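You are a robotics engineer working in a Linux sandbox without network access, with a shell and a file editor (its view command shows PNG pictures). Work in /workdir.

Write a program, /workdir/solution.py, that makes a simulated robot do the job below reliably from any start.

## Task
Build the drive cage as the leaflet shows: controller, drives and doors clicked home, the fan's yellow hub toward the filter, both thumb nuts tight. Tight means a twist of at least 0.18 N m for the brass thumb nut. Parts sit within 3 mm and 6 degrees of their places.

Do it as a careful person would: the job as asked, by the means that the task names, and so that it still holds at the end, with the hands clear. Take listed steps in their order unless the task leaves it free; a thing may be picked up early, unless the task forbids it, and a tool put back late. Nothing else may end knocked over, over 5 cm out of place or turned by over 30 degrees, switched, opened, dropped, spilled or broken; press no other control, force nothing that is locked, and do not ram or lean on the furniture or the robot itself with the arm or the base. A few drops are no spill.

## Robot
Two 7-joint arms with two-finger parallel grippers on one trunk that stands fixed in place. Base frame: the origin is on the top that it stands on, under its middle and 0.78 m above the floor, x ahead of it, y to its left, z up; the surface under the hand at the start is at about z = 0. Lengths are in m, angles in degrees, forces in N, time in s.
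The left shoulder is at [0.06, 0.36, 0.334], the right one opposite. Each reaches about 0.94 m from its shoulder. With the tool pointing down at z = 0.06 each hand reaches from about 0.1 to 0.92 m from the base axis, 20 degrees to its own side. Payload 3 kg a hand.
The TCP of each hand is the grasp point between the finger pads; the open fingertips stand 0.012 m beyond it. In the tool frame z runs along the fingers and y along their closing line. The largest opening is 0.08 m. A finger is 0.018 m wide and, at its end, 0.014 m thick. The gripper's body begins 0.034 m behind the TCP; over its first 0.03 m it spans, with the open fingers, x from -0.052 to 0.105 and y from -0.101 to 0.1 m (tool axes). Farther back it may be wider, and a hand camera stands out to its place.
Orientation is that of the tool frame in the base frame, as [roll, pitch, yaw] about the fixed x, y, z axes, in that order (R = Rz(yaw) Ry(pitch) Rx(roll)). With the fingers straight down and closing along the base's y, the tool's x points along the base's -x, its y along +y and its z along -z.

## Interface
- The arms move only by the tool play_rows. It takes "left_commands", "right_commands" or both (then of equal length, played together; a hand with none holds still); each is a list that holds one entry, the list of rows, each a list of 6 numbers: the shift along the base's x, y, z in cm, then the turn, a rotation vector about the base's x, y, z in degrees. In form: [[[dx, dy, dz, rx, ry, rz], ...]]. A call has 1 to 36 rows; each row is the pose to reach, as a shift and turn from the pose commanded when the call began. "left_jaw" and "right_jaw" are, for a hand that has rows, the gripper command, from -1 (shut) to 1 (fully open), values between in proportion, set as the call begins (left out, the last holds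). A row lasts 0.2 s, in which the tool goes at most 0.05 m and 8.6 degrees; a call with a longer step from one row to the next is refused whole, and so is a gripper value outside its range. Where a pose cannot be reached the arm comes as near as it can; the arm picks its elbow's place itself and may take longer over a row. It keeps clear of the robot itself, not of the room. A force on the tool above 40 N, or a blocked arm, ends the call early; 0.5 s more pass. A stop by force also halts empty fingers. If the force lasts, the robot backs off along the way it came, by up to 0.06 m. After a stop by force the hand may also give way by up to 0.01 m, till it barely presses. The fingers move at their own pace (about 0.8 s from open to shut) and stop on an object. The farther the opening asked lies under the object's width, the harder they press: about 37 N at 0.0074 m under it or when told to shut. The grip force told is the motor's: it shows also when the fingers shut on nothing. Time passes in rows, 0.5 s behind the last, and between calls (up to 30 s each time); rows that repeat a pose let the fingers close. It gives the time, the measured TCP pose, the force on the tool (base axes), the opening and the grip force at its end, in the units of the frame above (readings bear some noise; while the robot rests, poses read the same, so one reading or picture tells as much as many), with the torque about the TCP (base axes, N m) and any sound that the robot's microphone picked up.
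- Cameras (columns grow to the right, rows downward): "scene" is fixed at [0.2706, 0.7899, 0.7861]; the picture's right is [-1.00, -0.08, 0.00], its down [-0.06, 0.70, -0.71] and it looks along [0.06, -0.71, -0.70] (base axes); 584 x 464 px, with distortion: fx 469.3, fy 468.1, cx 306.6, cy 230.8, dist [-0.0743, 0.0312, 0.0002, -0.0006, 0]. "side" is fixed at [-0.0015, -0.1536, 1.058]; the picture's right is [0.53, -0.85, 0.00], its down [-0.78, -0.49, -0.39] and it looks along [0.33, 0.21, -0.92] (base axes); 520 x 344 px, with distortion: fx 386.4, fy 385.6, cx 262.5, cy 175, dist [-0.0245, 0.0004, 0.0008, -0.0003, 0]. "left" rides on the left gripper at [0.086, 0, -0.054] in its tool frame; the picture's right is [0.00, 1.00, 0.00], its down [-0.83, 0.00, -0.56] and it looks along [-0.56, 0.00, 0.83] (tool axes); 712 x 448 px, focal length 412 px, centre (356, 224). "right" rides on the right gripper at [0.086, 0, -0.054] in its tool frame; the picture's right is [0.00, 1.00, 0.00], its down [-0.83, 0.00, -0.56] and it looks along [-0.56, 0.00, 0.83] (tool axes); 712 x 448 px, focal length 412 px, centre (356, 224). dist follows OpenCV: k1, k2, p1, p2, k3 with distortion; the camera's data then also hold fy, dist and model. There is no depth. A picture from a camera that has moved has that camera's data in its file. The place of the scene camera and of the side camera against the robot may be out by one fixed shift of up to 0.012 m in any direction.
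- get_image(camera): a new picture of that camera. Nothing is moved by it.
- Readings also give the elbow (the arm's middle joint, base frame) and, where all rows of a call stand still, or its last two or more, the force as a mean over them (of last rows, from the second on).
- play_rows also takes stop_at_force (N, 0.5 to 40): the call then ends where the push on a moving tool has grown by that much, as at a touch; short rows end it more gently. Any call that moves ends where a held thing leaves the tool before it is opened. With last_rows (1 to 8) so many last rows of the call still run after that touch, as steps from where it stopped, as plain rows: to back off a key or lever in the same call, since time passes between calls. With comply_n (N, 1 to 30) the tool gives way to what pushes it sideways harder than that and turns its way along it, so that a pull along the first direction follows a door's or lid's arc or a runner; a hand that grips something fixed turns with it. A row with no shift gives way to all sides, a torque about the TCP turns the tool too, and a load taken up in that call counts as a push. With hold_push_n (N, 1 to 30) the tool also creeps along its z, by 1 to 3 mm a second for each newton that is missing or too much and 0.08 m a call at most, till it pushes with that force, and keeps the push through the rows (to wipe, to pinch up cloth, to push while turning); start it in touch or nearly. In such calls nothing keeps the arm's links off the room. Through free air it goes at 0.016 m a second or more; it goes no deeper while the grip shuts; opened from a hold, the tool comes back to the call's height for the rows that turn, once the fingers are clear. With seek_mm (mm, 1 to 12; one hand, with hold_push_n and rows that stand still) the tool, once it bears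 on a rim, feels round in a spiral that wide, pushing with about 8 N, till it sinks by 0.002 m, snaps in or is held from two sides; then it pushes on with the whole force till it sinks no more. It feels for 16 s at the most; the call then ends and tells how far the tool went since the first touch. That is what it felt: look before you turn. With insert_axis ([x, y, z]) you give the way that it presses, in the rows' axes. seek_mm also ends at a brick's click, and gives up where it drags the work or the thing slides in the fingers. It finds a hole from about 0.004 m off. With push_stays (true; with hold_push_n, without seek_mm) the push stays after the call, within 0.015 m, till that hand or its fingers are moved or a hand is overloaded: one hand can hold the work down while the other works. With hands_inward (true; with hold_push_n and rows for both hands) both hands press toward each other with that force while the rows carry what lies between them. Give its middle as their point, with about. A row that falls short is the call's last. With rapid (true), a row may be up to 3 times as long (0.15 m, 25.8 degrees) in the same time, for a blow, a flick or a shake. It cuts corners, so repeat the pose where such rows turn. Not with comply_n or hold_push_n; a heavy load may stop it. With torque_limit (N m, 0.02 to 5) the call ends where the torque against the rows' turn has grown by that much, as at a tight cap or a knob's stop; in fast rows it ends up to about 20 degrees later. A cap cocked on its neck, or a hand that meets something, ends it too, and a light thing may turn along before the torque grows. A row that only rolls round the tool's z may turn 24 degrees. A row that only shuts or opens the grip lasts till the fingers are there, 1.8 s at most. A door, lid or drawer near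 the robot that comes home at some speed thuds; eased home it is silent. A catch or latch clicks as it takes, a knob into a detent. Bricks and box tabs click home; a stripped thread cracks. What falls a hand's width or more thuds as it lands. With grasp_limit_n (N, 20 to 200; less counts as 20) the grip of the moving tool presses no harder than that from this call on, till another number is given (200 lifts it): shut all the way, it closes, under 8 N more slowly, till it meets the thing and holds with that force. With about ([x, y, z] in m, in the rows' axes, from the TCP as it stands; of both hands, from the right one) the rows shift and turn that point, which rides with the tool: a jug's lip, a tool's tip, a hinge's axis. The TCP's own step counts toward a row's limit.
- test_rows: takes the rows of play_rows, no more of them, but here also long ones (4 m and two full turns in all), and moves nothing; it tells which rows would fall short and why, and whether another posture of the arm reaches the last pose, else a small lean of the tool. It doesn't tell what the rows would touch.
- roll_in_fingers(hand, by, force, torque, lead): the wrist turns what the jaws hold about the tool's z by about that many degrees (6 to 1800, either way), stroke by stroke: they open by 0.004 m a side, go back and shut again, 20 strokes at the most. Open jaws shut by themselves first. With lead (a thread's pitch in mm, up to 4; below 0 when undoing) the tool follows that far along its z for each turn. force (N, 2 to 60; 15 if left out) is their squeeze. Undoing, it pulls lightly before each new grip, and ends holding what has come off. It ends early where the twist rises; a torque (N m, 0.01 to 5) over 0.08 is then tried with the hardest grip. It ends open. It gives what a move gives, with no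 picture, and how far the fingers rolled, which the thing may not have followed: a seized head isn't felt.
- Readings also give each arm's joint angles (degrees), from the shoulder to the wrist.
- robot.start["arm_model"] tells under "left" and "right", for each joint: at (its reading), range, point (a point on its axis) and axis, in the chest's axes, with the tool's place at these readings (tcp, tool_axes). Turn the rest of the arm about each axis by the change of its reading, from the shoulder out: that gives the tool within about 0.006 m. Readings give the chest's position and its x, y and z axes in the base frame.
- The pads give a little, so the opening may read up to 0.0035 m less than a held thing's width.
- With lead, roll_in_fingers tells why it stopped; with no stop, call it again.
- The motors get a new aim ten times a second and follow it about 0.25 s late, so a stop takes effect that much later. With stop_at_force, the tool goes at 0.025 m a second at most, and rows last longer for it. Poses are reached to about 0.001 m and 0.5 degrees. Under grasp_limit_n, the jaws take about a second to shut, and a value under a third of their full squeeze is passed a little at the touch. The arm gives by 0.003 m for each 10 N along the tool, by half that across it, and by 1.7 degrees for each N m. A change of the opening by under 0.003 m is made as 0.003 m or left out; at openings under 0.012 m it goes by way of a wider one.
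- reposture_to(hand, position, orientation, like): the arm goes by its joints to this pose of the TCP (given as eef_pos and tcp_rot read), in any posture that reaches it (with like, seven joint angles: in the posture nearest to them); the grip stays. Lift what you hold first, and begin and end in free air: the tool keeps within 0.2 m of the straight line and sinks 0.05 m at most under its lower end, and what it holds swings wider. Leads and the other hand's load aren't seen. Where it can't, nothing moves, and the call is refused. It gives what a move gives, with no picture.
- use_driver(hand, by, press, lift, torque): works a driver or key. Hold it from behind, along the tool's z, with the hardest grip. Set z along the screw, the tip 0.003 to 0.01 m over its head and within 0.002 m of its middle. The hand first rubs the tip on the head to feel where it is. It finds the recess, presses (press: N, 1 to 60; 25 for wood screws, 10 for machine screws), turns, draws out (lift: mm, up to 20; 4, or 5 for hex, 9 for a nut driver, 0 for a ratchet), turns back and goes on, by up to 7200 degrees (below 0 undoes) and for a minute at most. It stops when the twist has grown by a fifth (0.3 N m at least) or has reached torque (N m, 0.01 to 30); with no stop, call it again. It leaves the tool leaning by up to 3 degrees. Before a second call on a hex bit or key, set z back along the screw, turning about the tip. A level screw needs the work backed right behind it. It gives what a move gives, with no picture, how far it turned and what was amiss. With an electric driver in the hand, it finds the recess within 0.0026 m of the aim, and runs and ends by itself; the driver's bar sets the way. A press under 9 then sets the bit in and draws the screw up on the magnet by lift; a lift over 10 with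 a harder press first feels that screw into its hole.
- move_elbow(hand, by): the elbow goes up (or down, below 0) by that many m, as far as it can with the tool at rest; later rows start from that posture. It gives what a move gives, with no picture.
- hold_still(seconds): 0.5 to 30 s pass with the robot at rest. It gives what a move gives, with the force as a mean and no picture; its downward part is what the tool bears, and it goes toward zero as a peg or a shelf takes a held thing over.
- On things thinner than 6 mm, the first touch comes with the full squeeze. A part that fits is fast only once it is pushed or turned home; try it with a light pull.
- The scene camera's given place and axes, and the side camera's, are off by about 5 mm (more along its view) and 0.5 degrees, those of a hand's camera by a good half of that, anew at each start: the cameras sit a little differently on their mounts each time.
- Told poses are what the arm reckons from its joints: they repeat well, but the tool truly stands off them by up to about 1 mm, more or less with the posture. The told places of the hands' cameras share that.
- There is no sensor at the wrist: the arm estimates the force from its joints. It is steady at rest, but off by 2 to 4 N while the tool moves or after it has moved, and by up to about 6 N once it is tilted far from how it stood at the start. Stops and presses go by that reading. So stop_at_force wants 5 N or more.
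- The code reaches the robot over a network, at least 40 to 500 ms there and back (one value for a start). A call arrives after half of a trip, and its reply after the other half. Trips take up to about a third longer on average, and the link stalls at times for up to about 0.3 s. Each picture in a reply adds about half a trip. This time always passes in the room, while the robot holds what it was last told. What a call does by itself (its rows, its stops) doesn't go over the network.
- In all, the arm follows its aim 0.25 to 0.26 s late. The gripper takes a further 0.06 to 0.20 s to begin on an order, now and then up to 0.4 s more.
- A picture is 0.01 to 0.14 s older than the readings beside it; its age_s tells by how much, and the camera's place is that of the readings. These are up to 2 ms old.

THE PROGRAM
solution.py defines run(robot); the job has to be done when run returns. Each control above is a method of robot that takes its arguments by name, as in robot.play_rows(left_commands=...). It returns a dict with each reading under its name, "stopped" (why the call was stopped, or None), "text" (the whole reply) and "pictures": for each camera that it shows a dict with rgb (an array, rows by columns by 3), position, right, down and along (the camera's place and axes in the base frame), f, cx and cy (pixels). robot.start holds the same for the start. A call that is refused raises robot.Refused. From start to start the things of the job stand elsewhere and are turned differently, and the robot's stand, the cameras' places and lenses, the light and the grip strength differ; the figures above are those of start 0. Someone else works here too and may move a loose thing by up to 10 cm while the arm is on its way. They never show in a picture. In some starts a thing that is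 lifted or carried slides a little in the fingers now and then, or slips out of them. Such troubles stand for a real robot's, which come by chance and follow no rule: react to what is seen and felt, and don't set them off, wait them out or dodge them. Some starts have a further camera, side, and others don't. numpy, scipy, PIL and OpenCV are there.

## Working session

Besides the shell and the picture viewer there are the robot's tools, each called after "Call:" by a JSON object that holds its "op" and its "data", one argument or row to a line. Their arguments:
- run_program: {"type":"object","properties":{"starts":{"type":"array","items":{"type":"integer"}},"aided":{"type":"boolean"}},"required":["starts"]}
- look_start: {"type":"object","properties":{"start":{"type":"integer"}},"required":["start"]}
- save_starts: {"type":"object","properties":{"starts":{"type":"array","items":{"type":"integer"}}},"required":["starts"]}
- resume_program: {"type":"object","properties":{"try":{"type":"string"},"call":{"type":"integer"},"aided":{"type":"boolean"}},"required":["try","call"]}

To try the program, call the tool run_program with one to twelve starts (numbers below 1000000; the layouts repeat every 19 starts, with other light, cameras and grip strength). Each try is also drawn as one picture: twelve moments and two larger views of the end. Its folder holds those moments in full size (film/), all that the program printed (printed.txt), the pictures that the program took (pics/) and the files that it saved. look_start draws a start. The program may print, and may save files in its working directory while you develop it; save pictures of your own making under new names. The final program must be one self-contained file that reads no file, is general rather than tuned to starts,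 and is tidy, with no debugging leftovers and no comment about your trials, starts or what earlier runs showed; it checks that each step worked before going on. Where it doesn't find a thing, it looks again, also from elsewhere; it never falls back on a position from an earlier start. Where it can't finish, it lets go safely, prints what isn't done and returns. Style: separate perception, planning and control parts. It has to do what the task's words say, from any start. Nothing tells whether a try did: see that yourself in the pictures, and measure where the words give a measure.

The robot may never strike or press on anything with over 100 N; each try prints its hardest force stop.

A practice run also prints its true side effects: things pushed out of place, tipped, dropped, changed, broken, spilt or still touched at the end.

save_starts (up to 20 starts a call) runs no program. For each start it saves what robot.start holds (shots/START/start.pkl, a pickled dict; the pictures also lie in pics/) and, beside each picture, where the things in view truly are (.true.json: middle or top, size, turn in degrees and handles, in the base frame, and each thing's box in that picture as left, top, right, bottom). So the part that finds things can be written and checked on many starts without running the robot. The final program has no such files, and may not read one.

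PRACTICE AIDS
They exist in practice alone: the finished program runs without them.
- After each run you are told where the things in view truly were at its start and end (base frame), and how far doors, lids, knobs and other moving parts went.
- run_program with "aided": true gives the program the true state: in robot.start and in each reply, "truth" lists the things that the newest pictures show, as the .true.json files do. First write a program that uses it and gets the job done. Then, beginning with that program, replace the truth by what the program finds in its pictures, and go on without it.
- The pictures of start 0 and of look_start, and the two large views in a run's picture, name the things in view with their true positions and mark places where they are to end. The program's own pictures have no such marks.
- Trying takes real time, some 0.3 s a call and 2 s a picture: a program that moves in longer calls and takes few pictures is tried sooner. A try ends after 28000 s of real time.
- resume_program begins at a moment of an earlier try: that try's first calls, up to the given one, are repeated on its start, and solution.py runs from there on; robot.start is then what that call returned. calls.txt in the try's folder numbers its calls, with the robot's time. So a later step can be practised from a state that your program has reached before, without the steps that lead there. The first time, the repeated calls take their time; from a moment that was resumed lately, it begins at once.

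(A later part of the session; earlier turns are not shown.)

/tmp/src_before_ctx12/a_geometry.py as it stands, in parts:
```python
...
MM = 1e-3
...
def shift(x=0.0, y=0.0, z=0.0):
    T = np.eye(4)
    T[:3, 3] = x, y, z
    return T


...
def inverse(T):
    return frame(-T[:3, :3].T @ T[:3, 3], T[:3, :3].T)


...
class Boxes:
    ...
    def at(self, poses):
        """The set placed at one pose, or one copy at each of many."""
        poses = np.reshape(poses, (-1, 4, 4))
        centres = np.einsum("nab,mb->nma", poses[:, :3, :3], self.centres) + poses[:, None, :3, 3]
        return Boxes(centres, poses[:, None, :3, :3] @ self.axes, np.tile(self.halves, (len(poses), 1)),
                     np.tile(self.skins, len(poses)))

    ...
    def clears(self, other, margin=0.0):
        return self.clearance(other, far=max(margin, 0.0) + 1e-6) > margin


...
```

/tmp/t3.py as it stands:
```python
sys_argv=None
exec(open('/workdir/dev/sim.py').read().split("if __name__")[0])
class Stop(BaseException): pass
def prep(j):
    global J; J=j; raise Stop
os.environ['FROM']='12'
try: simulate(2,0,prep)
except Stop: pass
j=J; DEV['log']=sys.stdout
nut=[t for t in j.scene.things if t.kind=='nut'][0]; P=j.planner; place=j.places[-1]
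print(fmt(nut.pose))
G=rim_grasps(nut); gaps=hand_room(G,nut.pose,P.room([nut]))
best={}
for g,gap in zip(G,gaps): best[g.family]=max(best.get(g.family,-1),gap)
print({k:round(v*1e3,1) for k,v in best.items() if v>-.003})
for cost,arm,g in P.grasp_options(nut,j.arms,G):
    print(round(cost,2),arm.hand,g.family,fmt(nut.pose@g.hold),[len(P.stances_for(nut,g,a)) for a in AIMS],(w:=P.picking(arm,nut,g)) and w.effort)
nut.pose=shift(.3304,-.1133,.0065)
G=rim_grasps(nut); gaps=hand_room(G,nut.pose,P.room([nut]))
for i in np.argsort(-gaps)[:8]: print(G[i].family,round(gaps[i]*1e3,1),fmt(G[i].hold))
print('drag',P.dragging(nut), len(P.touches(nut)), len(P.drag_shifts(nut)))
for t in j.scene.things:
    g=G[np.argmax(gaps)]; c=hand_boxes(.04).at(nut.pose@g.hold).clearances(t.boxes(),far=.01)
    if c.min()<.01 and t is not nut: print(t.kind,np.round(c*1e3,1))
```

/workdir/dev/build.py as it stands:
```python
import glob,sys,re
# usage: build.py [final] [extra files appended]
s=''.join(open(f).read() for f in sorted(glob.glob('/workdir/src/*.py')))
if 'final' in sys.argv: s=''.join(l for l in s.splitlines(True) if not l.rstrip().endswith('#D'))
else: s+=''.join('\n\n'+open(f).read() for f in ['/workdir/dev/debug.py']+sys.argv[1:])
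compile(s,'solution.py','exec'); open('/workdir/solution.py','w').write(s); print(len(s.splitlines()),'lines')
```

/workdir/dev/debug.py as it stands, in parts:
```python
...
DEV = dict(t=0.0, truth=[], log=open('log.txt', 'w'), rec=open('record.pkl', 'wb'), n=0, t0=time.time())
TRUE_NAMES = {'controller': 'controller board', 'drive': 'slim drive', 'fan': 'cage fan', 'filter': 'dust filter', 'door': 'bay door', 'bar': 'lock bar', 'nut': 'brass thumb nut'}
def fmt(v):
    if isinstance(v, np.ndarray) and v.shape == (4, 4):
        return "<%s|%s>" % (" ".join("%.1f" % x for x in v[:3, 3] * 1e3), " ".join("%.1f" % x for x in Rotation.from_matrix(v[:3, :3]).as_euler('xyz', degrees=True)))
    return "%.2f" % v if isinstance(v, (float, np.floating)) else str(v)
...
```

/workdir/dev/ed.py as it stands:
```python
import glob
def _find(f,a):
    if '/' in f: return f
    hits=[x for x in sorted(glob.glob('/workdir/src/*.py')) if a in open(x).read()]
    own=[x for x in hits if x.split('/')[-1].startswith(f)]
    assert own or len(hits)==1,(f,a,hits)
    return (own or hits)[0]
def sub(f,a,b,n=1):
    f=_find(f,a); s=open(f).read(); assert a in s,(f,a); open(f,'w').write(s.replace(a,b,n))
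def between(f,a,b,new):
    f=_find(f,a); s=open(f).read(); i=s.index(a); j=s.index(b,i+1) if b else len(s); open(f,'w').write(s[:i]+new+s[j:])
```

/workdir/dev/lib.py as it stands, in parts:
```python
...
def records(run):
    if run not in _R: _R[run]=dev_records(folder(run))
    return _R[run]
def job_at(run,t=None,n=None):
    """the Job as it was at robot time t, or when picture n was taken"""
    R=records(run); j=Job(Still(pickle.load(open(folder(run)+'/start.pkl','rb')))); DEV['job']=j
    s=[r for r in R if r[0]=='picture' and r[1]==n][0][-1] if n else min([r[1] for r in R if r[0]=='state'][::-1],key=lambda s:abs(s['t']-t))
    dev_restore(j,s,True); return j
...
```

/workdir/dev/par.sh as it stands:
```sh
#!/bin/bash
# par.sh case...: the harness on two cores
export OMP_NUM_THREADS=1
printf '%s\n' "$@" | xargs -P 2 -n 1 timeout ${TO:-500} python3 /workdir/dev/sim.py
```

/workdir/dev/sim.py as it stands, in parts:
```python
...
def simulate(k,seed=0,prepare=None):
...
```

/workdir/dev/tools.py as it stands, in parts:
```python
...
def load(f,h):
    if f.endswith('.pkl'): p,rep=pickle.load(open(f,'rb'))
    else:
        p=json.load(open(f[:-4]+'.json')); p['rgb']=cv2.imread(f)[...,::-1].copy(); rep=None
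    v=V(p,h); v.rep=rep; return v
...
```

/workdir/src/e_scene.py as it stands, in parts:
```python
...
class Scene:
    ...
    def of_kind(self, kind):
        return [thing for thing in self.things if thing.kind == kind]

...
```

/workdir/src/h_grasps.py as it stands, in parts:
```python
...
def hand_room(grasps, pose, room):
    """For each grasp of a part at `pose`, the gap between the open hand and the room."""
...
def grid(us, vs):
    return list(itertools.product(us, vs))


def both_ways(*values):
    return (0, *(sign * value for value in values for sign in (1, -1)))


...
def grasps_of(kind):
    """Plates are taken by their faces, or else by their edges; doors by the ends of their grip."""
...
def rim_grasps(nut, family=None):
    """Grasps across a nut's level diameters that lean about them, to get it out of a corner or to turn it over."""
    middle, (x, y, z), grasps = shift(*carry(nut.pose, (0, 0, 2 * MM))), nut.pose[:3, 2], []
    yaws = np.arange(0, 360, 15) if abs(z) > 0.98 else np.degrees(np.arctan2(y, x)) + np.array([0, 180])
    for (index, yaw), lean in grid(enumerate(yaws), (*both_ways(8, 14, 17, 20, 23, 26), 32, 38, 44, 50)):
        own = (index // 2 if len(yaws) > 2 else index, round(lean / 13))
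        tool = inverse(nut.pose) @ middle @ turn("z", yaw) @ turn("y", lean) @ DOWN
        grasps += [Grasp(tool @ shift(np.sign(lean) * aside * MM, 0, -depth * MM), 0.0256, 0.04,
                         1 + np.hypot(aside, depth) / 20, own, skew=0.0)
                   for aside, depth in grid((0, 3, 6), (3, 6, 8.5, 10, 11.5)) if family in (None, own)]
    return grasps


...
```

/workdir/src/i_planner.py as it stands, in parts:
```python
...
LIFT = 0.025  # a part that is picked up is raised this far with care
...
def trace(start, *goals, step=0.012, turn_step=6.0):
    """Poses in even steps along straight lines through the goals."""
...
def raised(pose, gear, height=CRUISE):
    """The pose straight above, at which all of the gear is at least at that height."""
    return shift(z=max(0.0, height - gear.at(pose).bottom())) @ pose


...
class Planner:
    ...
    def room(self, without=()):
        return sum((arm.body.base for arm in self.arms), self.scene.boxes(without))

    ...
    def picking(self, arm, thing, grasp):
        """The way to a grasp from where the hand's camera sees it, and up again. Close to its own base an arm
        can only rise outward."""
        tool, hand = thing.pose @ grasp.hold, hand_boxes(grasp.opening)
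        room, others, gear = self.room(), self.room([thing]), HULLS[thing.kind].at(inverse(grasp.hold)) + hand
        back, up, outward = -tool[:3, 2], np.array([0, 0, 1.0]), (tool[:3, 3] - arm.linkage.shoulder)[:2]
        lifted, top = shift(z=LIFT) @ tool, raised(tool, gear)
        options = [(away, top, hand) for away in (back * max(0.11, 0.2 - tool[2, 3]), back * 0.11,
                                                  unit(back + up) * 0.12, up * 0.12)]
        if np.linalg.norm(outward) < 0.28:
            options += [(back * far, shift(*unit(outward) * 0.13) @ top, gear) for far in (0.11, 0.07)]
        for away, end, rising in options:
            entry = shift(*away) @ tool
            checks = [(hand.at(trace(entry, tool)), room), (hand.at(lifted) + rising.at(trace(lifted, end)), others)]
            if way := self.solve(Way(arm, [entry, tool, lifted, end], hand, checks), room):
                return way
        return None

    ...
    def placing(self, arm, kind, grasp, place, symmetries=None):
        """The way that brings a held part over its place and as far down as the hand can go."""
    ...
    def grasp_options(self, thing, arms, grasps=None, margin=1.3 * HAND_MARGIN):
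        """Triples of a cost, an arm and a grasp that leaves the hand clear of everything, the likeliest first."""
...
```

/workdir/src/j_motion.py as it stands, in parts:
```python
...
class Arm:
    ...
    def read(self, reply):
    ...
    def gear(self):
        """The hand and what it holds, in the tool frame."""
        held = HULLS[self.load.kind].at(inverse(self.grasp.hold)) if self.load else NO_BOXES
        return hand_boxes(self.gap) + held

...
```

```bash
cd /workdir && python3 - <<'E'
exec(open('dev/ed.py').read())
sub('h_', 'grid((0, 3, 6), (3, 6, 8.5, 10, 11.5))', 'grid((0, 3, 6), (3, 6, 8.5, 10, 11.5, 13))')
sub('h_', '(*both_ways(8, 14, 17, 20, 23, 26), 32, 38, 44, 50)', '(*both_ways(8, 14, 18, 20, 22, 26), 32, 38, 44, 50)')
E
OMP_NUM_THREADS=1 python3 /tmp/t3.py;  cat src/j_motion.py
```

```text
<331.1 -112.7 5.1|9.3 -0.8 2.6>
{(2, -1): np.float64(-1.4), (2, -2): np.float64(0.6), (3, -1): np.float64(2.4), (3, -2): np.float64(1.8), (9, 4): np.float64(-1.9)}
1.69 right (3, -1) <331.1 -116.1 16.6|-180.0 18.0 -90.0> [1, 0, 1] None
1.85 right (3, -2) <331.1 -114.6 20.3|-180.0 20.0 -90.0> [1, 0, 1] None
2.02 left (3, -1) <331.1 -116.1 16.6|-180.0 18.0 -90.0> [1, 0, 1] None
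2.19 left (3, -2) <331.1 -114.6 20.3|-180.0 20.0 -90.0> [1, 0, 1] None
(3, -1) 2.7 <-0.0 -4.0 14.4|-180.0 18.0 -90.0>
(3, -2) 2.4 <-0.0 -1.6 15.2|-180.0 20.0 -90.0>
(3, -1) 2.2 <-0.0 -3.6 12.9|-180.0 18.0 -90.0>
(3, -2) 2.1 <-0.0 -4.4 14.2|-180.0 20.0 -90.0>
(3, -2) 1.9 <-0.0 -1.1 13.8|-180.0 20.0 -90.0>
(3, -1) 1.8 <-0.0 -3.1 11.5|-180.0 18.0 -90.0>
(2, -2) 1.3 <-1.2 -4.3 14.2|-180.0 20.0 -105.0>
(3, -2) 1.3 <1.2 -4.3 14.2|180.0 20.0 -75.0>
drag None 144 4
cage [10.  10.  10.   2.7 10.  10.  10.  10.  10.  10.  10.  10.  10.  10.  10. ]
fan rest [10.  10.  10.  10.   6.5 10.  10.  10.  10.  10.  10.  10.  10.  10.  10. ]


# ======================================================================================
# Control
# ======================================================================================

EMPTY_GAP = 0.0004  # shut fingers with nothing between them read less than this
TOUCH = 12.0  # newtons for a stop at a touch
NUT_TWIST, NUT_LEAD = 0.3, 1.0  # N m and mm


class Trouble(Exception):
    """A step didn't go as planned."""


class NoWay(Trouble):
    """An arm finds no route, or can't follow a straight line."""


def nearest_rotation(matrix):
    left, _, right = np.linalg.svd(np.asarray(matrix, float))
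    return left @ right


def camera_axes(data):
    return nearest_rotation(np.c_[data["right"], data["down"], data["along"]])


class Arm:
    """The state of one arm. `aim` is the commanded pose, `tool` the measured one, and `haven` the last one that a
    route led to."""

    def __init__(self, hand, start):
        self.hand, self.load, self.grasp, self.opening = hand, None, None, 0.08
        chest = frame(start["chest position"], nearest_rotation(np.transpose(start["chest axes"])))
        self.linkage = Linkage(start["arm_model"][hand], chest)
        self.body = ArmBody(self.linkage)
        self.side = np.sign(self.linkage.shoulder[1])
        self.read(start)
        self.aim = self.haven = self.tool
        self.mount = inverse(self.tool) @ frame(start["pictures"][hand]["position"], camera_axes(start["pictures"][hand]))

    def read(self, reply):
        def value(name):
            return np.array(reply[f"{self.hand}_{name}"], float)

        self.q, self.gap, self.force = value("joint angles"), float(value("finger_gap")), value("force")
        self.tool = frame(value("eef_pos"), Rotation.from_euler("xyz", value("tcp_rot"), degrees=True).as_matrix())
        if self.load:
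            self.load.pose = self.tool @ inverse(self.grasp.hold)

    def take(self, thing, grasp):
        """Notes that the fingers hold a thing where it now is."""
        thing.doubts *= thing is self.load
        self.load, self.grasp = thing, copy.copy(grasp)
        self.grasp.hold = inverse(thing.pose) @ self.tool

    def gear(self):
        """The hand and what it holds, in the tool frame."""
        held = HULLS[self.load.kind].at(inverse(self.grasp.hold)) if self.load else NO_BOXES
        return hand_boxes(self.gap) + held

    def boxes(self):
        return self.body.boxes(self.q) + self.gear().at(self.tool)

    def holds_well(self):
        return self.grasp.fits(self.gap)


class Motion:
    """Moves the arms and takes their pictures."""

    def __init__(self, robot, arms, planner):
        self.robot, self.arms, self.planner = robot, arms, planner
        self.clicks = 0

    def call(self, control, **arguments):
        log_before()  #D
        reply = getattr(self.robot, control)(**arguments)
        for arm in self.arms:
            arm.read(reply)
        self.clicks += any(sound in str(reply.get("heard")) for sound in ("snap", "click"))
        log_reply(control, reply)  #D
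        return reply

    def snap(self, arm):
        reply = self.robot.get_image(camera=arm.hand)
        data = reply["pictures"][arm.hand]
        other = self.planner.partner(arm)
        tool = frame(arm.tool[:3, 3], camera_axes(data) @ arm.mount[:3, :3].T)
        fingers = fingers_shape(arm.gap)
        around = MAST + arm.body.base + other.body.base + arm.body.boxes(arm.q, slice(3)) + other.boxes()
        picture = Picture(data, arm.hand, tool, arm.gap,
                          [(fingers, tool), (fingers_shape(other.gap), other.tool), (PALM_SHAPE, other.tool)],
                          [carry(tool, solid.corners) for solid in fingers.solids] + list(around.corners()))
        log_picture(reply, picture)  #D
        return picture

    def move(self, arm, *goals, step=0.04, guard=None, opening=None):
        """Moves in straight lines through the goals. With `guard` it stops where the force has grown by so many
        newtons, and returns whether it got there."""
        poses = trace(arm.aim, *goals, step=step, turn_step=min(8.0, 400 * step))
        while poses:
            start, batch, poses = arm.aim, poses[:35], poses[35:]
            rows = [np.r_[(p[:3, 3] - start[:3, 3]) * 100, np.degrees(rotation_vector(p[:3, :3] @ start[:3, :3].T))].tolist()
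                    for p in batch + batch[-1:]]
            arguments = {f"{arm.hand}_commands": [rows]}
            if guard:
                arguments["stop_at_force"] = guard
            if opening is not None:
                arguments[f"{arm.hand}_jaw"], arm.opening = float(np.clip(opening / 0.04 - 1, -1, 1)), opening
            reply = self.call("play_rows", **arguments)
            stopped, arm.aim = reply["stopped"], batch[-1]
            if stopped:
                self.stopped_on(arm, trace(start, *batch, step=0.2 * MM), stopped)
                if guard and "the force on the tool" in stopped:
                    return False
                raise Trouble(f"the {arm.hand} arm was stopped: {stopped}")
            distance, angle = gap_between(arm.aim, arm.tool)
            if "out of reach" in reply["text"] and (distance > 0.002 or angle > 1.5):
                arm.aim = arm.tool
                raise NoWay(f"the {arm.hand} arm fell short")
        return True

    @staticmethod
    def stopped_on(arm, line, why):
        """After a stop the commanded pose is the measured one, or the nearest to it on the line."""
        nearest = min(line, key=lambda pose: np.linalg.norm(pose[:3, 3] - arm.tool[:3, 3]))
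        arm.aim = nearest if "row's line" in why else arm.tool

    def set_fingers(self, arm, opening):
        if abs(opening - arm.gap) > MM:
            self.move(arm, arm.aim, opening=opening)

    def wipe(self, arm, offset, push):
        """Slides the tool sideways over what it touches, pressing down on it, and lifts it off."""
        rows = [[*(100 * share * offset), 0, 0, 0, 0] for share in np.clip(np.linspace(-0.3, 1.1, 22), 0, 1)]
        self.call("play_rows", hold_push_n=push, insert_axis=[0, 0, -1], **{f"{arm.hand}_commands": [rows]})
        log(" wiped", arm.tool, arm.force)  #D
        self.call("play_rows", **{f"{arm.hand}_commands": [[[0, 0, 2, 0, 0, 0]] * 3]})
        arm.aim = arm.tool

    def screw(self, arm, degrees):
        """Turns a nut between the fingers clockwise, following its thread. Returns whether the twist rose."""
        reply = self.call("roll_in_fingers", hand=arm.hand, by=float(degrees), force=15, torque=NUT_TWIST, lead=NUT_LEAD)
        self.note_roll(arm)
        log(" roll", reply["text"][:reply["text"].index("t: ")], reply["stopped"], arm.tool)  #D
        return "rose to the torque" in reply["text"]

    def wrench(self, arm, torque):
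        """Grips a nut hard and turns it slowly by a few degrees. Returns whether the twist reached a torque."""
        spare = arm.linkage.range[6, 1] - arm.q[6]
        self.move(arm, arm.aim @ turn("z", min(0.0, spare - 45)), opening=NUT_OPENING)
        self.move(arm, arm.aim, opening=0.0)
        rows = [[0, 0, 0, 0, 0, -angle] for angle in range(1, 17)]
        gripped, reply = arm.gap > 0.015, self.call("play_rows", torque_limit=torque, **{f"{arm.hand}_commands": [rows]})
        self.note_roll(arm)
        self.move(arm, arm.aim, opening=NUT_OPENING)
        return gripped and "the torque grew" in str(reply["stopped"])

    @staticmethod
    def note_roll(arm):
        arm.aim = frame(arm.tool[:3, 3], (arm.aim @ turn("z", heading(inverse(arm.aim) @ arm.tool)))[:3, :3])
        arm.opening = arm.gap

    def swing(self, arm, posture, pose):
        """Goes by the joints to a pose. Returns False if the robot refuses."""
        try:
            reply = self.call("reposture_to", hand=arm.hand, position=pose[:3, 3].tolist(), like=posture.tolist(),
                              orientation=Rotation.from_matrix(pose[:3, :3]).as_euler("xyz", degrees=True).tolist())
        except self.robot.Refused:
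            log("refused", arm.hand, arm.q, posture, traceback.format_exc().splitlines()[-1][-260:])  #D
            return False
        log(" swing", arm.hand, np.abs(arm.q - posture).max())  #D
        distance, angle = gap_between(pose, arm.tool)
        arm.aim = pose
        if reply["stopped"] or distance > 0.004 or angle > 2.5:
            arm.aim = arm.tool
            raise Trouble(f"the {arm.hand} arm didn't get there: {reply['stopped']}")
        arm.haven = pose
        return True

    def swing_partly(self, arm, posture):
        """Goes as much of the way to a posture as the robot agrees to. Returns False if that is none."""
        return any(self.swing(arm, q, arm.linkage.state(q)[0][0])
                   for q in (arm.q + share * (posture - arm.q) for share in (0.5, 0.25)) if np.abs(q - arm.q).max() > 6)

    def reach(self, way, may_disturb=True):
        """Brings an arm to the start of a way. The other arm stands aside where it is too near."""
        arm, planner = way.arm, self.planner
        partner, room, banned, refused = planner.partner(arm), planner.room([arm.load]), [], False
        needed = planner.whole_sweep(arm, way.postures, way.gear)
        for _ in range(14):
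            around = room if may_disturb else room + partner.boxes().grown(8)
            near = planner.shortcut(way, around)
            route = [] if near is not None else planner.route(arm, way.postures[0], arm.gear(), around, banned)
            if route is None:
                break
            postures = near if near is not None else np.vstack(
                [planner.swing(arm, a, b) for a, b in zip([arm.q] + route, route)])
            if may_disturb and not self.stand_aside(partner, needed + planner.whole_sweep(arm, postures, arm.gear())):
                may_disturb = False
                if not (self.stand_aside(partner, needed) or self.park(arm) and self.stand_aside(partner, needed)):
                    break
            elif near is not None:
                self.move(arm, way.poses[0])
                return
            elif self.swing(arm, route[0], way.poses[0] if len(route) == 1 else arm.linkage.state(route[0])[0][0]):
                if len(route) == 1:
                    return
                banned = []
            elif may_disturb and not refused:
                refused = True
                self.park(partner, (needed + planner.whole_sweep(arm, postures, arm.gear())).grown(80))
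            elif not self.swing_partly(arm, route[0]):
                banned.append(route[0])
        raise NoWay(f"there is no free way for the {arm.hand} arm")

    def reach_any(self, ways, may_disturb=True):
        """Goes to the first of a few ways that there is a route to; returns it, or None."""
        for way in itertools.islice(ways, 4):
            try:
                self.reach(way, may_disturb)
                return way
            except NoWay:
                pass
        return None

    def park(self, arm, avoid=NO_BOXES):
        """Takes an arm to a waiting posture outside some room. Returns False if it can't."""
        ways = self.planner.parkings(arm, avoid + self.planner.partner(arm).boxes().grown(12))
        return self.reach_any(ways, may_disturb=False) is not None

    def stand_aside(self, arm, needed):
        """Gets an arm out of the room that the other one needs, by a wide margin if that is possible."""
        return (needed.clears(arm.boxes(), 0.025) or self.park(arm, needed.grown(35))
                or needed.clears(arm.boxes(), 0.7 * ARMS_MARGIN) or self.park(arm, needed.grown(ARMS_MARGIN / MM)))

    def rise(self, arm):
        """Takes a hand up into free air by the first of some straight ways that is clear."""
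        room = self.planner.room([arm.load])
        for back in (0.0, 0.04, 0.1):
            away = arm.aim @ shift(z=-back)
            poses = [away, raised(away, arm.gear())]
            hands = hand_boxes(arm.gap).at(trace(arm.aim, *poses))
            if hands.clearance(room) > min(0.0, hand_boxes(arm.gap).at(arm.aim).clearance(room)) - MM:
                break
        else:
            poses = [raised(arm.aim, arm.gear())]
        try:
            self.move(arm, *poses, step=0.02)
        except NoWay:
            self.park(arm)
        if not self.planner.sweep(arm, arm.q, arm.gear()).clears(room, -5 * MM):
            self.move(arm, arm.haven, step=0.02, guard=TOUCH)
```

```bash
cd /workdir && python3 - <<'E'
exec(open('dev/ed.py').read())
sub('i_', '''        lifted, top = shift(z=LIFT) @ tool, raised(tool, gear)
        options = [''', '''        lifted, top = shift(z=LIFT) @ tool, raised(tool, gear)
        if not hand.at(trace(lifted, top)).clears(others, 2 * MM):
            top = shift(*back[:2] * min(0.15, (top - lifted)[2, 3] / back[2])) @ top
        options = [''')
sub('i_', '''        """The way to a grasp from where the hand's camera sees it, and up again. Close to its own base an arm
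        can only rise outward."""''', '''        """The way to a grasp from where the hand's camera sees it, and up again: aslant where something hangs over
        the hand, and outward close to the arm's own base."""''')
E
OMP_NUM_THREADS=1 python3 /tmp/t3.py
```

```text
<331.1 -112.7 5.1|9.3 -0.8 2.6>
{(2, -1): np.float64(-1.4), (2, -2): np.float64(0.6), (3, -1): np.float64(2.4), (3, -2): np.float64(1.8), (9, 4): np.float64(-1.9)}
1.69 right (3, -1) <331.1 -116.1 16.6|-180.0 18.0 -90.0> [1, 0, 1] 1.5580381751196564
1.85 right (3, -2) <331.1 -114.6 20.3|-180.0 20.0 -90.0> [1, 0, 1] 1.3397669572074706
2.02 left (3, -1) <331.1 -116.1 16.6|-180.0 18.0 -90.0> [1, 0, 1] 1.0055388560310727
2.19 left (3, -2) <331.1 -114.6 20.3|-180.0 20.0 -90.0> [1, 0, 1] 1.2816858233716668
(3, -1) 2.7 <-0.0 -4.0 14.4|-180.0 18.0 -90.0>
(3, -2) 2.4 <-0.0 -1.6 15.2|-180.0 20.0 -90.0>
(3, -1) 2.2 <-0.0 -3.6 12.9|-180.0 18.0 -90.0>
(3, -2) 2.1 <-0.0 -4.4 14.2|-180.0 20.0 -90.0>
(3, -2) 1.9 <-0.0 -1.1 13.8|-180.0 20.0 -90.0>
(3, -1) 1.8 <-0.0 -3.1 11.5|-180.0 18.0 -90.0>
(2, -2) 1.3 <-1.2 -4.3 14.2|-180.0 20.0 -105.0>
(3, -2) 1.3 <1.2 -4.3 14.2|180.0 20.0 -75.0>
drag None 144 4
cage [10.  10.  10.   2.7 10.  10.  10.  10.  10.  10.  10.  10.  10.  10.  10. ]
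fan rest [10.  10.  10.  10.   6.5 10.  10.  10.  10.  10.  10.  10.  10.  10.  10. ]
```

```bash
cd /workdir && python3 - <<'E'
exec(open('dev/ed.py').read())
sub('i_', '''        if not hand.at(trace(lifted, top)).clears(others, 2 * MM):
            top = shift(*back[:2] * min(0.15, (top - lifted)[2, 3] / back[2])) @ top
''', '''        aslant = shift(*back[:2] * min(0.15, (top - lifted)[2, 3] / back[2])) @ top
        if not hand.at(trace(lifted, top)).clears(others, 2 * MM) and gear.at(trace(lifted, aslant)).clears(others, 2 * MM):
            top = aslant
''')
E
OMP_NUM_THREADS=1 python3 /tmp/t3.py | head -6; time TO=280 dev/par.sh 2 6 7 8 10 11 12 13
```

```text
<331.1 -112.7 5.1|9.3 -0.8 2.6>
{(2, -1): np.float64(-1.4), (2, -2): np.float64(0.6), (3, -1): np.float64(2.4), (3, -2): np.float64(1.8), (9, 4): np.float64(-1.9)}
1.69 right (3, -1) <331.1 -116.1 16.6|-180.0 18.0 -90.0> [1, 0, 1] 1.5580381751196564
1.85 right (3, -2) <331.1 -114.6 20.3|-180.0 20.0 -90.0> [1, 0, 1] 1.3397669572074706
2.02 left (3, -1) <331.1 -116.1 16.6|-180.0 18.0 -90.0> [1, 0, 1] 1.0055388560310727
2.19 left (3, -2) <331.1 -114.6 20.3|-180.0 20.0 -90.0> [1, 0, 1] 1.2816858233716668
6:0 OK | cpu 31 robot 1034 calls 413 pics 150 picks 19 drops 0 {}
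      COLLISION rows right hand nut -3.45 <361.8 30.1 160.4|180.0 0.0 -45.0>
      COLLISION rows left load table -1.52 <219.3 -82.3 14.8|-179.2 6.2 -155.9>
2:0 OK | cpu 60 robot 1115 calls 465 pics 158 picks 23 drops 0 {}
      COLLISION rows right hand nut -5.97 <362.5 129.6 160.2|180.0 -0.0 -135.0>
      COLLISION rows right load table -1.41 <331.1 -114.6 20.3|-180.0 20.0 -90.0>
8:0 OK | cpu 19 robot 1056 calls 435 pics 154 picks 21 drops 0 {}
      COLLISION rows left hand nut -5.35 <362.1 130.4 160.6|-180.0 -0.0 0.0>
      COLLISION rows right load bar rest -1.91 <464.3 -255.3 21.5|-180.0 -0.0 -30.6>
      COLLISION rows right hand nut -3.43 <362.3 -69.6 160.6|-180.0 0.0 -45.0>
7:0 OK | cpu 52 robot 1068 calls 438 pics 154 picks 21 drops 0 {}
      COLLISION rows right hand nut -5.35 <361.7 130.2 160.3|180.0 0.0 -90.0>
      COLLISION rows left hand nut -3.44 <361.7 -69.8 160.3|-180.0 -0.0 -45.0>
10:0 OK | cpu 20 robot 1018 calls 410 pics 150 picks 19 drops 0 {}
      COLLISION rows right hand nut -3.43 <362.4 -70.2 160.5|180.0 -0.0 -135.0>
12:0 OK | cpu 42 robot 1044 calls 413 pics 150 picks 19 drops 0 {}
      COLLISION rows right load fan rest -4.62 <309.7 -58.9 36.0|180.0 0.0 138.7>
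      COLLISION rows right hand nut -5.36 <312.0 229.4 160.5|180.0 -0.0 -90.0>
11:0 OK | cpu 69 robot 1021 calls 410 pics 150 picks 19 drops 0 {}
      COLLISION rows right hand nut -3.43 <362.1 230.3 160.4|180.0 -0.0 -135.0>
13:0 OK | cpu 37 robot 1028 calls 413 pics 149 picks 19 drops 0 {}
      COLLISION rows left load cage -2.93 <445.2 74.8 28.0|180.0 10.0 -33.5>
      COLLISION rows left load cage -2.93 <445.2 74.8 33.0|-180.0 10.0 -33.5>
      COLLISION rows right hand nut -3.45 <361.9 230.0 160.3|180.0 -0.0 -135.0>
real	3m1.826s
user	5m30.493s
sys	0m4.084s
```

```bash
cd /workdir && time TO=280 dev/par.sh 14 15 16 17 18 0 1 3
```

```text
14:0 OK | cpu 49 robot 1043 calls 423 pics 150 picks 20 drops 0 {}
      COLLISION rows left hand nut -3.45 <312.3 -69.9 160.4|-180.0 -0.0 -45.0>
15:0 OK | cpu 58 robot 1046 calls 423 pics 152 picks 20 drops 0 {}
      COLLISION rows right hand nut -3.44 <361.8 180.4 160.1|180.0 -0.0 -135.0>
      COLLISION rows right hand nut -5.35 <362.0 -19.5 160.1|180.0 0.0 -90.0>
17:0 OK | cpu 63 robot 1071 calls 444 pics 154 picks 21 drops 0 {}
      COLLISION rows right load fan rest -4.15 <268.4 -209.4 36.0|180.0 20.0 9.0>
      COLLISION rows right hand nut -3.41 <362.0 130.3 160.1|180.0 -0.0 -135.0>
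18:0 OK | cpu 44 robot 1056 calls 436 pics 154 picks 21 drops 0 {}
      COLLISION rows right hand nut -3.44 <362.7 130.1 160.5|180.0 0.0 -45.0>
      COLLISION rows right hand nut -3.44 <362.6 -69.9 160.5|180.0 -0.0 -135.0>
16:0 FAILED at 0: the controller doesn't go into its place | cpu 117 robot 680 calls 259 pics 127 picks 0 drops 0 {'controller: no hand can take it as it lies': 14}
0:0 OK | cpu 37 robot 1036 calls 422 pics 152 picks 20 drops 0 {}
      COLLISION rows right hand nut -3.41 <361.8 230.5 160.3|180.0 -0.0 -135.0>
      COLLISION rows left hand nut -5.36 <362.1 30.5 160.2|180.0 -0.0 90.0>
1:0 OK | cpu 47 robot 1075 calls 439 pics 154 picks 21 drops 0 {}
      COLLISION rows right hand nut -3.44 <311.7 280.0 160.2|-180.0 -0.0 -135.0>
      COLLISION rows right hand nut -5.97 <311.7 80.0 160.2|180.0 -0.0 -135.0>
3:0 OK | cpu 64 robot 1065 calls 440 pics 153 picks 21 drops 0 {}
      COLLISION rows right hand nut -3.44 <311.8 79.8 160.3|180.0 -0.0 -135.0>
      COLLISION rows right hand nut -3.44 <311.9 -120.2 160.4|-180.0 -0.0 -135.0>
real	4m33.826s
user	7m56.866s
sys	0m8.770s
```

```bash
cd /workdir && for r in runs/037_start16 runs/038_start35; do echo $r; grep -h "pick contr\|TROUBLE" $r/log.txt | head -5 | cut -c1-200; tail -2 $r/printed.txt; done; OMP_NUM_THREADS=1 python3 - <<'E'
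exec(open('/workdir/dev/lib.py').read())
start,state=pickle.load(open('/workdir/dev/states/16.pkl','rb'))
for k,p,*_ in state['things']: print(k,fmt(p))
E
```

```text
runs/037_start16
[98 184] pick controller left <231.9 370.0 63.1|0.0 0.0 -79.9> hold <0.0 0.0 49.0|180.0 44.0 90.0> 0.02
[121 191] TROUBLE DROPPED
[432 385] TROUBLE the controller can't be found
[724 566] TROUBLE the controller can't be found
[1036 754] TROUBLE the controller can't be found
runs/038_start35
[96 263] pick controller left <231.1 371.1 63.1|0.0 -0.2 -79.3> hold <0.0 0.0 49.0|180.0 44.0 90.0> 0.02
[158 313] TROUBLE it isn't in its place
[638 656] TROUBLE it isn't where it was
[926 810] TROUBLE the fingers didn't close on it
The drive cage is built.
real time 1047 s, robot 1539 s, 180 pictures
cage <340.1 30.2 -0.4|-0.0 -0.0 -90.1>
leaflet <709.8 57.7 0.1|-0.0 0.0 -90.3>
bar <474.8 -221.3 19.0|0.0 0.0 93.0>
door <195.5 -137.2 11.0|-98.8 -90.0 0.0>
door <457.9 -60.1 11.0|79.9 -90.0 0.0>
door <247.6 -0.1 11.0|-21.0 -90.0 0.0>
door <274.1 -425.2 11.0|150.6 -90.0 0.0>
controller <232.6 370.9 63.0|0.0 0.0 -79.2>
filter <222.5 407.2 72.0|0.0 0.0 -76.8>
drive <257.9 253.2 58.0|0.0 0.0 -78.2>
drive <236.3 345.9 58.0|0.0 0.0 -77.3>
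drive <243.3 315.9 58.0|0.0 0.0 -76.9>
drive <250.7 282.2 58.0|0.0 0.0 -77.5>
fan <335.1 -347.5 43.0|0.0 0.0 -84.4>
nut <434.8 -318.1 14.5|0.0 0.0 2.2>
nut <197.2 -79.9 6.5|0.0 0.0 6.7>
drive rest <240.7 330.8 -0.2|-0.0 -0.0 -77.4>
fan rest <328.2 -270.8 -1.1|0.0 -0.2 -84.8>
bar rest <454.5 -221.6 -0.5|0.0 -0.1 -87.0>
```

```bash
cd /workdir && diff <(sed -n '/def picking/,/def lowest_rise/p' /tmp/src_before_ctx12/i_planner.py) <(sed -n '/def picking/,/def lowest_rise/p' src/i_planner.py); cat > /tmp/t4.py <<'E'
exec(open('/workdir/dev/sim.py').read().split("if __name__")[0])
class Stop(BaseException): pass
def prep(j):
    global J; J=j; raise Stop
try: simulate(16,0,prep)
except Stop: pass
DEV['log']=sys.stdout
for j in (J, job_at('038_start35',t=95)):
  th=j.scene.of_kind('controller')[0]; P=j.planner; place=j.places[0]
  print(fmt(th.pose))
  for cost,arm,g in P.grasp_options(th,j.arms)[:40]:
    pl=P.placing(arm,th.kind,g,place); w=P.picking(arm,th,g)
    if w or abs(g.family[2])>30 and arm.hand=='left': print(round(cost,2),arm.hand,g.family,fmt(th.pose@g.hold),pl and pl.effort,w and w.effort)
E
OMP_NUM_THREADS=1 python3 /tmp/t4.py
```

```text
2c2,3
<         """The way to a grasp from where the hand's camera sees it, and up again."""
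---
>         """The way to a grasp from where the hand's camera sees it, and up again: aslant where something hangs over
>         the hand, and outward close to the arm's own base."""
4,7c5,15
<         room, others = self.room(), self.room([thing])
<         top = raised(tool, HULLS[thing.kind].at(inverse(grasp.hold)) + hand)
<         back, up = -tool[:3, 2], np.array([0, 0, 1.0])
<         for away in (back * max(0.11, 0.2 - tool[2, 3]), back * 0.11, unit(back + up) * 0.12, up * 0.12):
---
>         room, others, gear = self.room(), self.room([thing]), HULLS[thing.kind].at(inverse(grasp.hold)) + hand
>         back, up, outward = -tool[:3, 2], np.array([0, 0, 1.0]), (tool[:3, 3] - arm.linkage.shoulder)[:2]
>         lifted, top = shift(z=LIFT) @ tool, raised(tool, gear)
>         aslant = shift(*back[:2] * min(0.15, (top - lifted)[2, 3] / back[2])) @ top
>         if not hand.at(trace(lifted, top)).clears(others, 2 * MM) and gear.at(trace(lifted, aslant)).clears(others, 2 * MM):
>             top = aslant
>         options = [(away, top, hand) for away in (back * max(0.11, 0.2 - tool[2, 3]), back * 0.11,
>                                                   unit(back + up) * 0.12, up * 0.12)]
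>         if np.linalg.norm(outward) < 0.28:
>             options += [(back * far, shift(*unit(outward) * 0.13) @ top, gear) for far in (0.11, 0.07)]
>         for away, end, rising in options:
9,11c17,18
<             checks = [(hand.at(trace(entry, tool)), room), (hand.at(trace(tool, top)), others)]
<             way = self.solve(Way(arm, [entry, tool, top], hand, checks), room)
<             if way:
---
>             checks = [(hand.at(trace(entry, tool)), room), (hand.at(lifted) + rising.at(trace(lifted, end)), others)]
>             if way := self.solve(Way(arm, [entry, tool, lifted, end], hand, checks), room):
<232.6 370.9 63.0|0.0 0.0 -79.2>
<231.1 371.1 63.1|0.0 -0.2 -79.3>
0.68 left ('x', (-4, 4), -34, 0, 0) <231.0 371.2 112.1|-179.8 -34.0 -169.4> 0.20567146565571726 2.589836964018643
0.68 left ('x', (-4, 4), -34, 180, 0) <231.0 371.2 112.1|179.8 34.0 10.6> 0.20608912433765647 2.588712890366451
1.15 left ('x', (-4, 4), -44, 180, 0) <231.0 371.2 112.1|179.8 44.0 10.6> 0.10789976856440212 0.447737981731614
1.15 left ('x', (-4, 4), -44, 0, 0) <231.0 371.2 112.1|-179.8 -44.0 -169.4> 0.10625936743020648 0.4482459912486303
1.35 right ('x', (-4, 4), -12, 180, 0) <237.9 372.5 109.1|179.8 12.0 10.7> 0.2107678088252771 2.0712662221152134
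1.45 right ('x', (-4, 4), -24, 180, 0) <231.0 371.2 109.1|179.8 24.0 10.6> 0.10725169685250605 0.9959854819982534
```

```bash
cd /workdir && cat >> /tmp/t4.py <<'E'
print()
for j in (J, job_at('038_start35',t=95)):
  th=j.scene.of_kind('controller')[0]; P=j.planner
  G=grasps_of('controller'); gaps=hand_room(G,th.pose,P.room([th])); best={}
  for g,gap in zip(G,gaps): best[g.family[:4:2]]=max(best.get(g.family[:4:2],(-1,)),(round(gap*1e3,1),g.opening))
  print({k:float(v[0]) for k,v in best.items()})
  for t in j.scene.things:
    if t.kind in('drive','filter','drive rest'): print(t.kind,fmt(inverse(th.pose)@t.pose))
R=records('038_start35'); tr=[r for r in R if r[0]=='picture'][5][7]
for r in R:
  if r[0]=='picture' and r[1]<16:
    for t in r[7]:
      if t['name'] in (TRUE_NAMES['controller'],TRUE_NAMES['drive']) and r[1] in (2,3): print(r[1],t['name'],t['centre'],t.get('turn'))
E
OMP_NUM_THREADS=1 python3 /tmp/t4.py | tail -26
```

```text
1.45 right ('x', (-4, 4), -24, 180, 0) <231.0 371.2 109.1|179.8 24.0 10.6> 0.10725169685250605 0.9959854819982534

{('x', 0): -0.4, ('x', 12): -0.5, ('x', -12): -0.4, ('x', 24): -1.0, ('x', -24): -0.3, ('x', 34): -1.0, ('x', -34): -0.3, ('x', 44): -1.0, ('x', -44): -0.3, ('y', 0): 0.8, ('y', 22): 3.2, ('y', -22): -1.0, ('y', 45): -1.0, ('y', -45): -1.0, ('y', 66): -1.0, ('y', -66): 0.1, ('y', 75): -1.0, ('y', -75): 0.8}
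filter <-37.6 -3.1 9.0|0.0 0.0 2.4>
drive <120.4 2.9 -5.0|0.0 0.0 1.0>
drive <25.2 -1.0 -5.0|0.0 0.0 1.9>
drive <56.0 0.3 -5.0|0.0 0.0 2.3>
drive <90.5 1.2 -5.0|0.0 0.0 1.7>
drive rest <40.9 0.4 -63.2|-0.0 -0.0 1.8>
{('x', 0): 1.7, ('x', 12): 0.8, ('x', -12): 2.2, ('x', 24): -1.0, ('x', -24): 2.4, ('x', 34): -1.0, ('x', -34): 2.5, ('x', 44): -1.0, ('x', -44): 2.5, ('y', 0): -0.6, ('y', 22): 1.7, ('y', -22): -1.0, ('y', 45): -1.0, ('y', -45): -1.0, ('y', 66): -1.0, ('y', -66): -0.6, ('y', 75): -1.0, ('y', -75): -0.6}
filter <-37.7 -0.9 9.0|0.1 0.2 1.5>
drive <118.3 3.7 -5.2|0.0 0.2 1.7>
drive <28.1 0.9 -5.1|-0.1 0.2 2.2>
drive <88.2 2.7 -5.3|-0.1 0.2 2.0>
drive <58.0 1.8 -5.2|-0.0 0.3 2.1>
drive rest <39.9 1.5 -63.6|-0.1 0.2 1.7>
2 slim drive [0.257, 0.255, 0.058] None
2 slim drive [0.251, 0.284, 0.058] None
2 slim drive [0.244, 0.313, 0.058] None
2 slim drive [0.238, 0.343, 0.058] None
2 controller board [0.232, 0.371, 0.063] None
3 slim drive [0.257, 0.255, 0.058] None
3 slim drive [0.251, 0.284, 0.058] None
3 slim drive [0.244, 0.313, 0.058] None
3 slim drive [0.238, 0.343, 0.058] None
3 controller board [0.232, 0.371, 0.063] None
```

```bash
cd /workdir && python3 dev/build.py && wc -l solution.py
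```

```text
3085 lines
3085 solution.py
```

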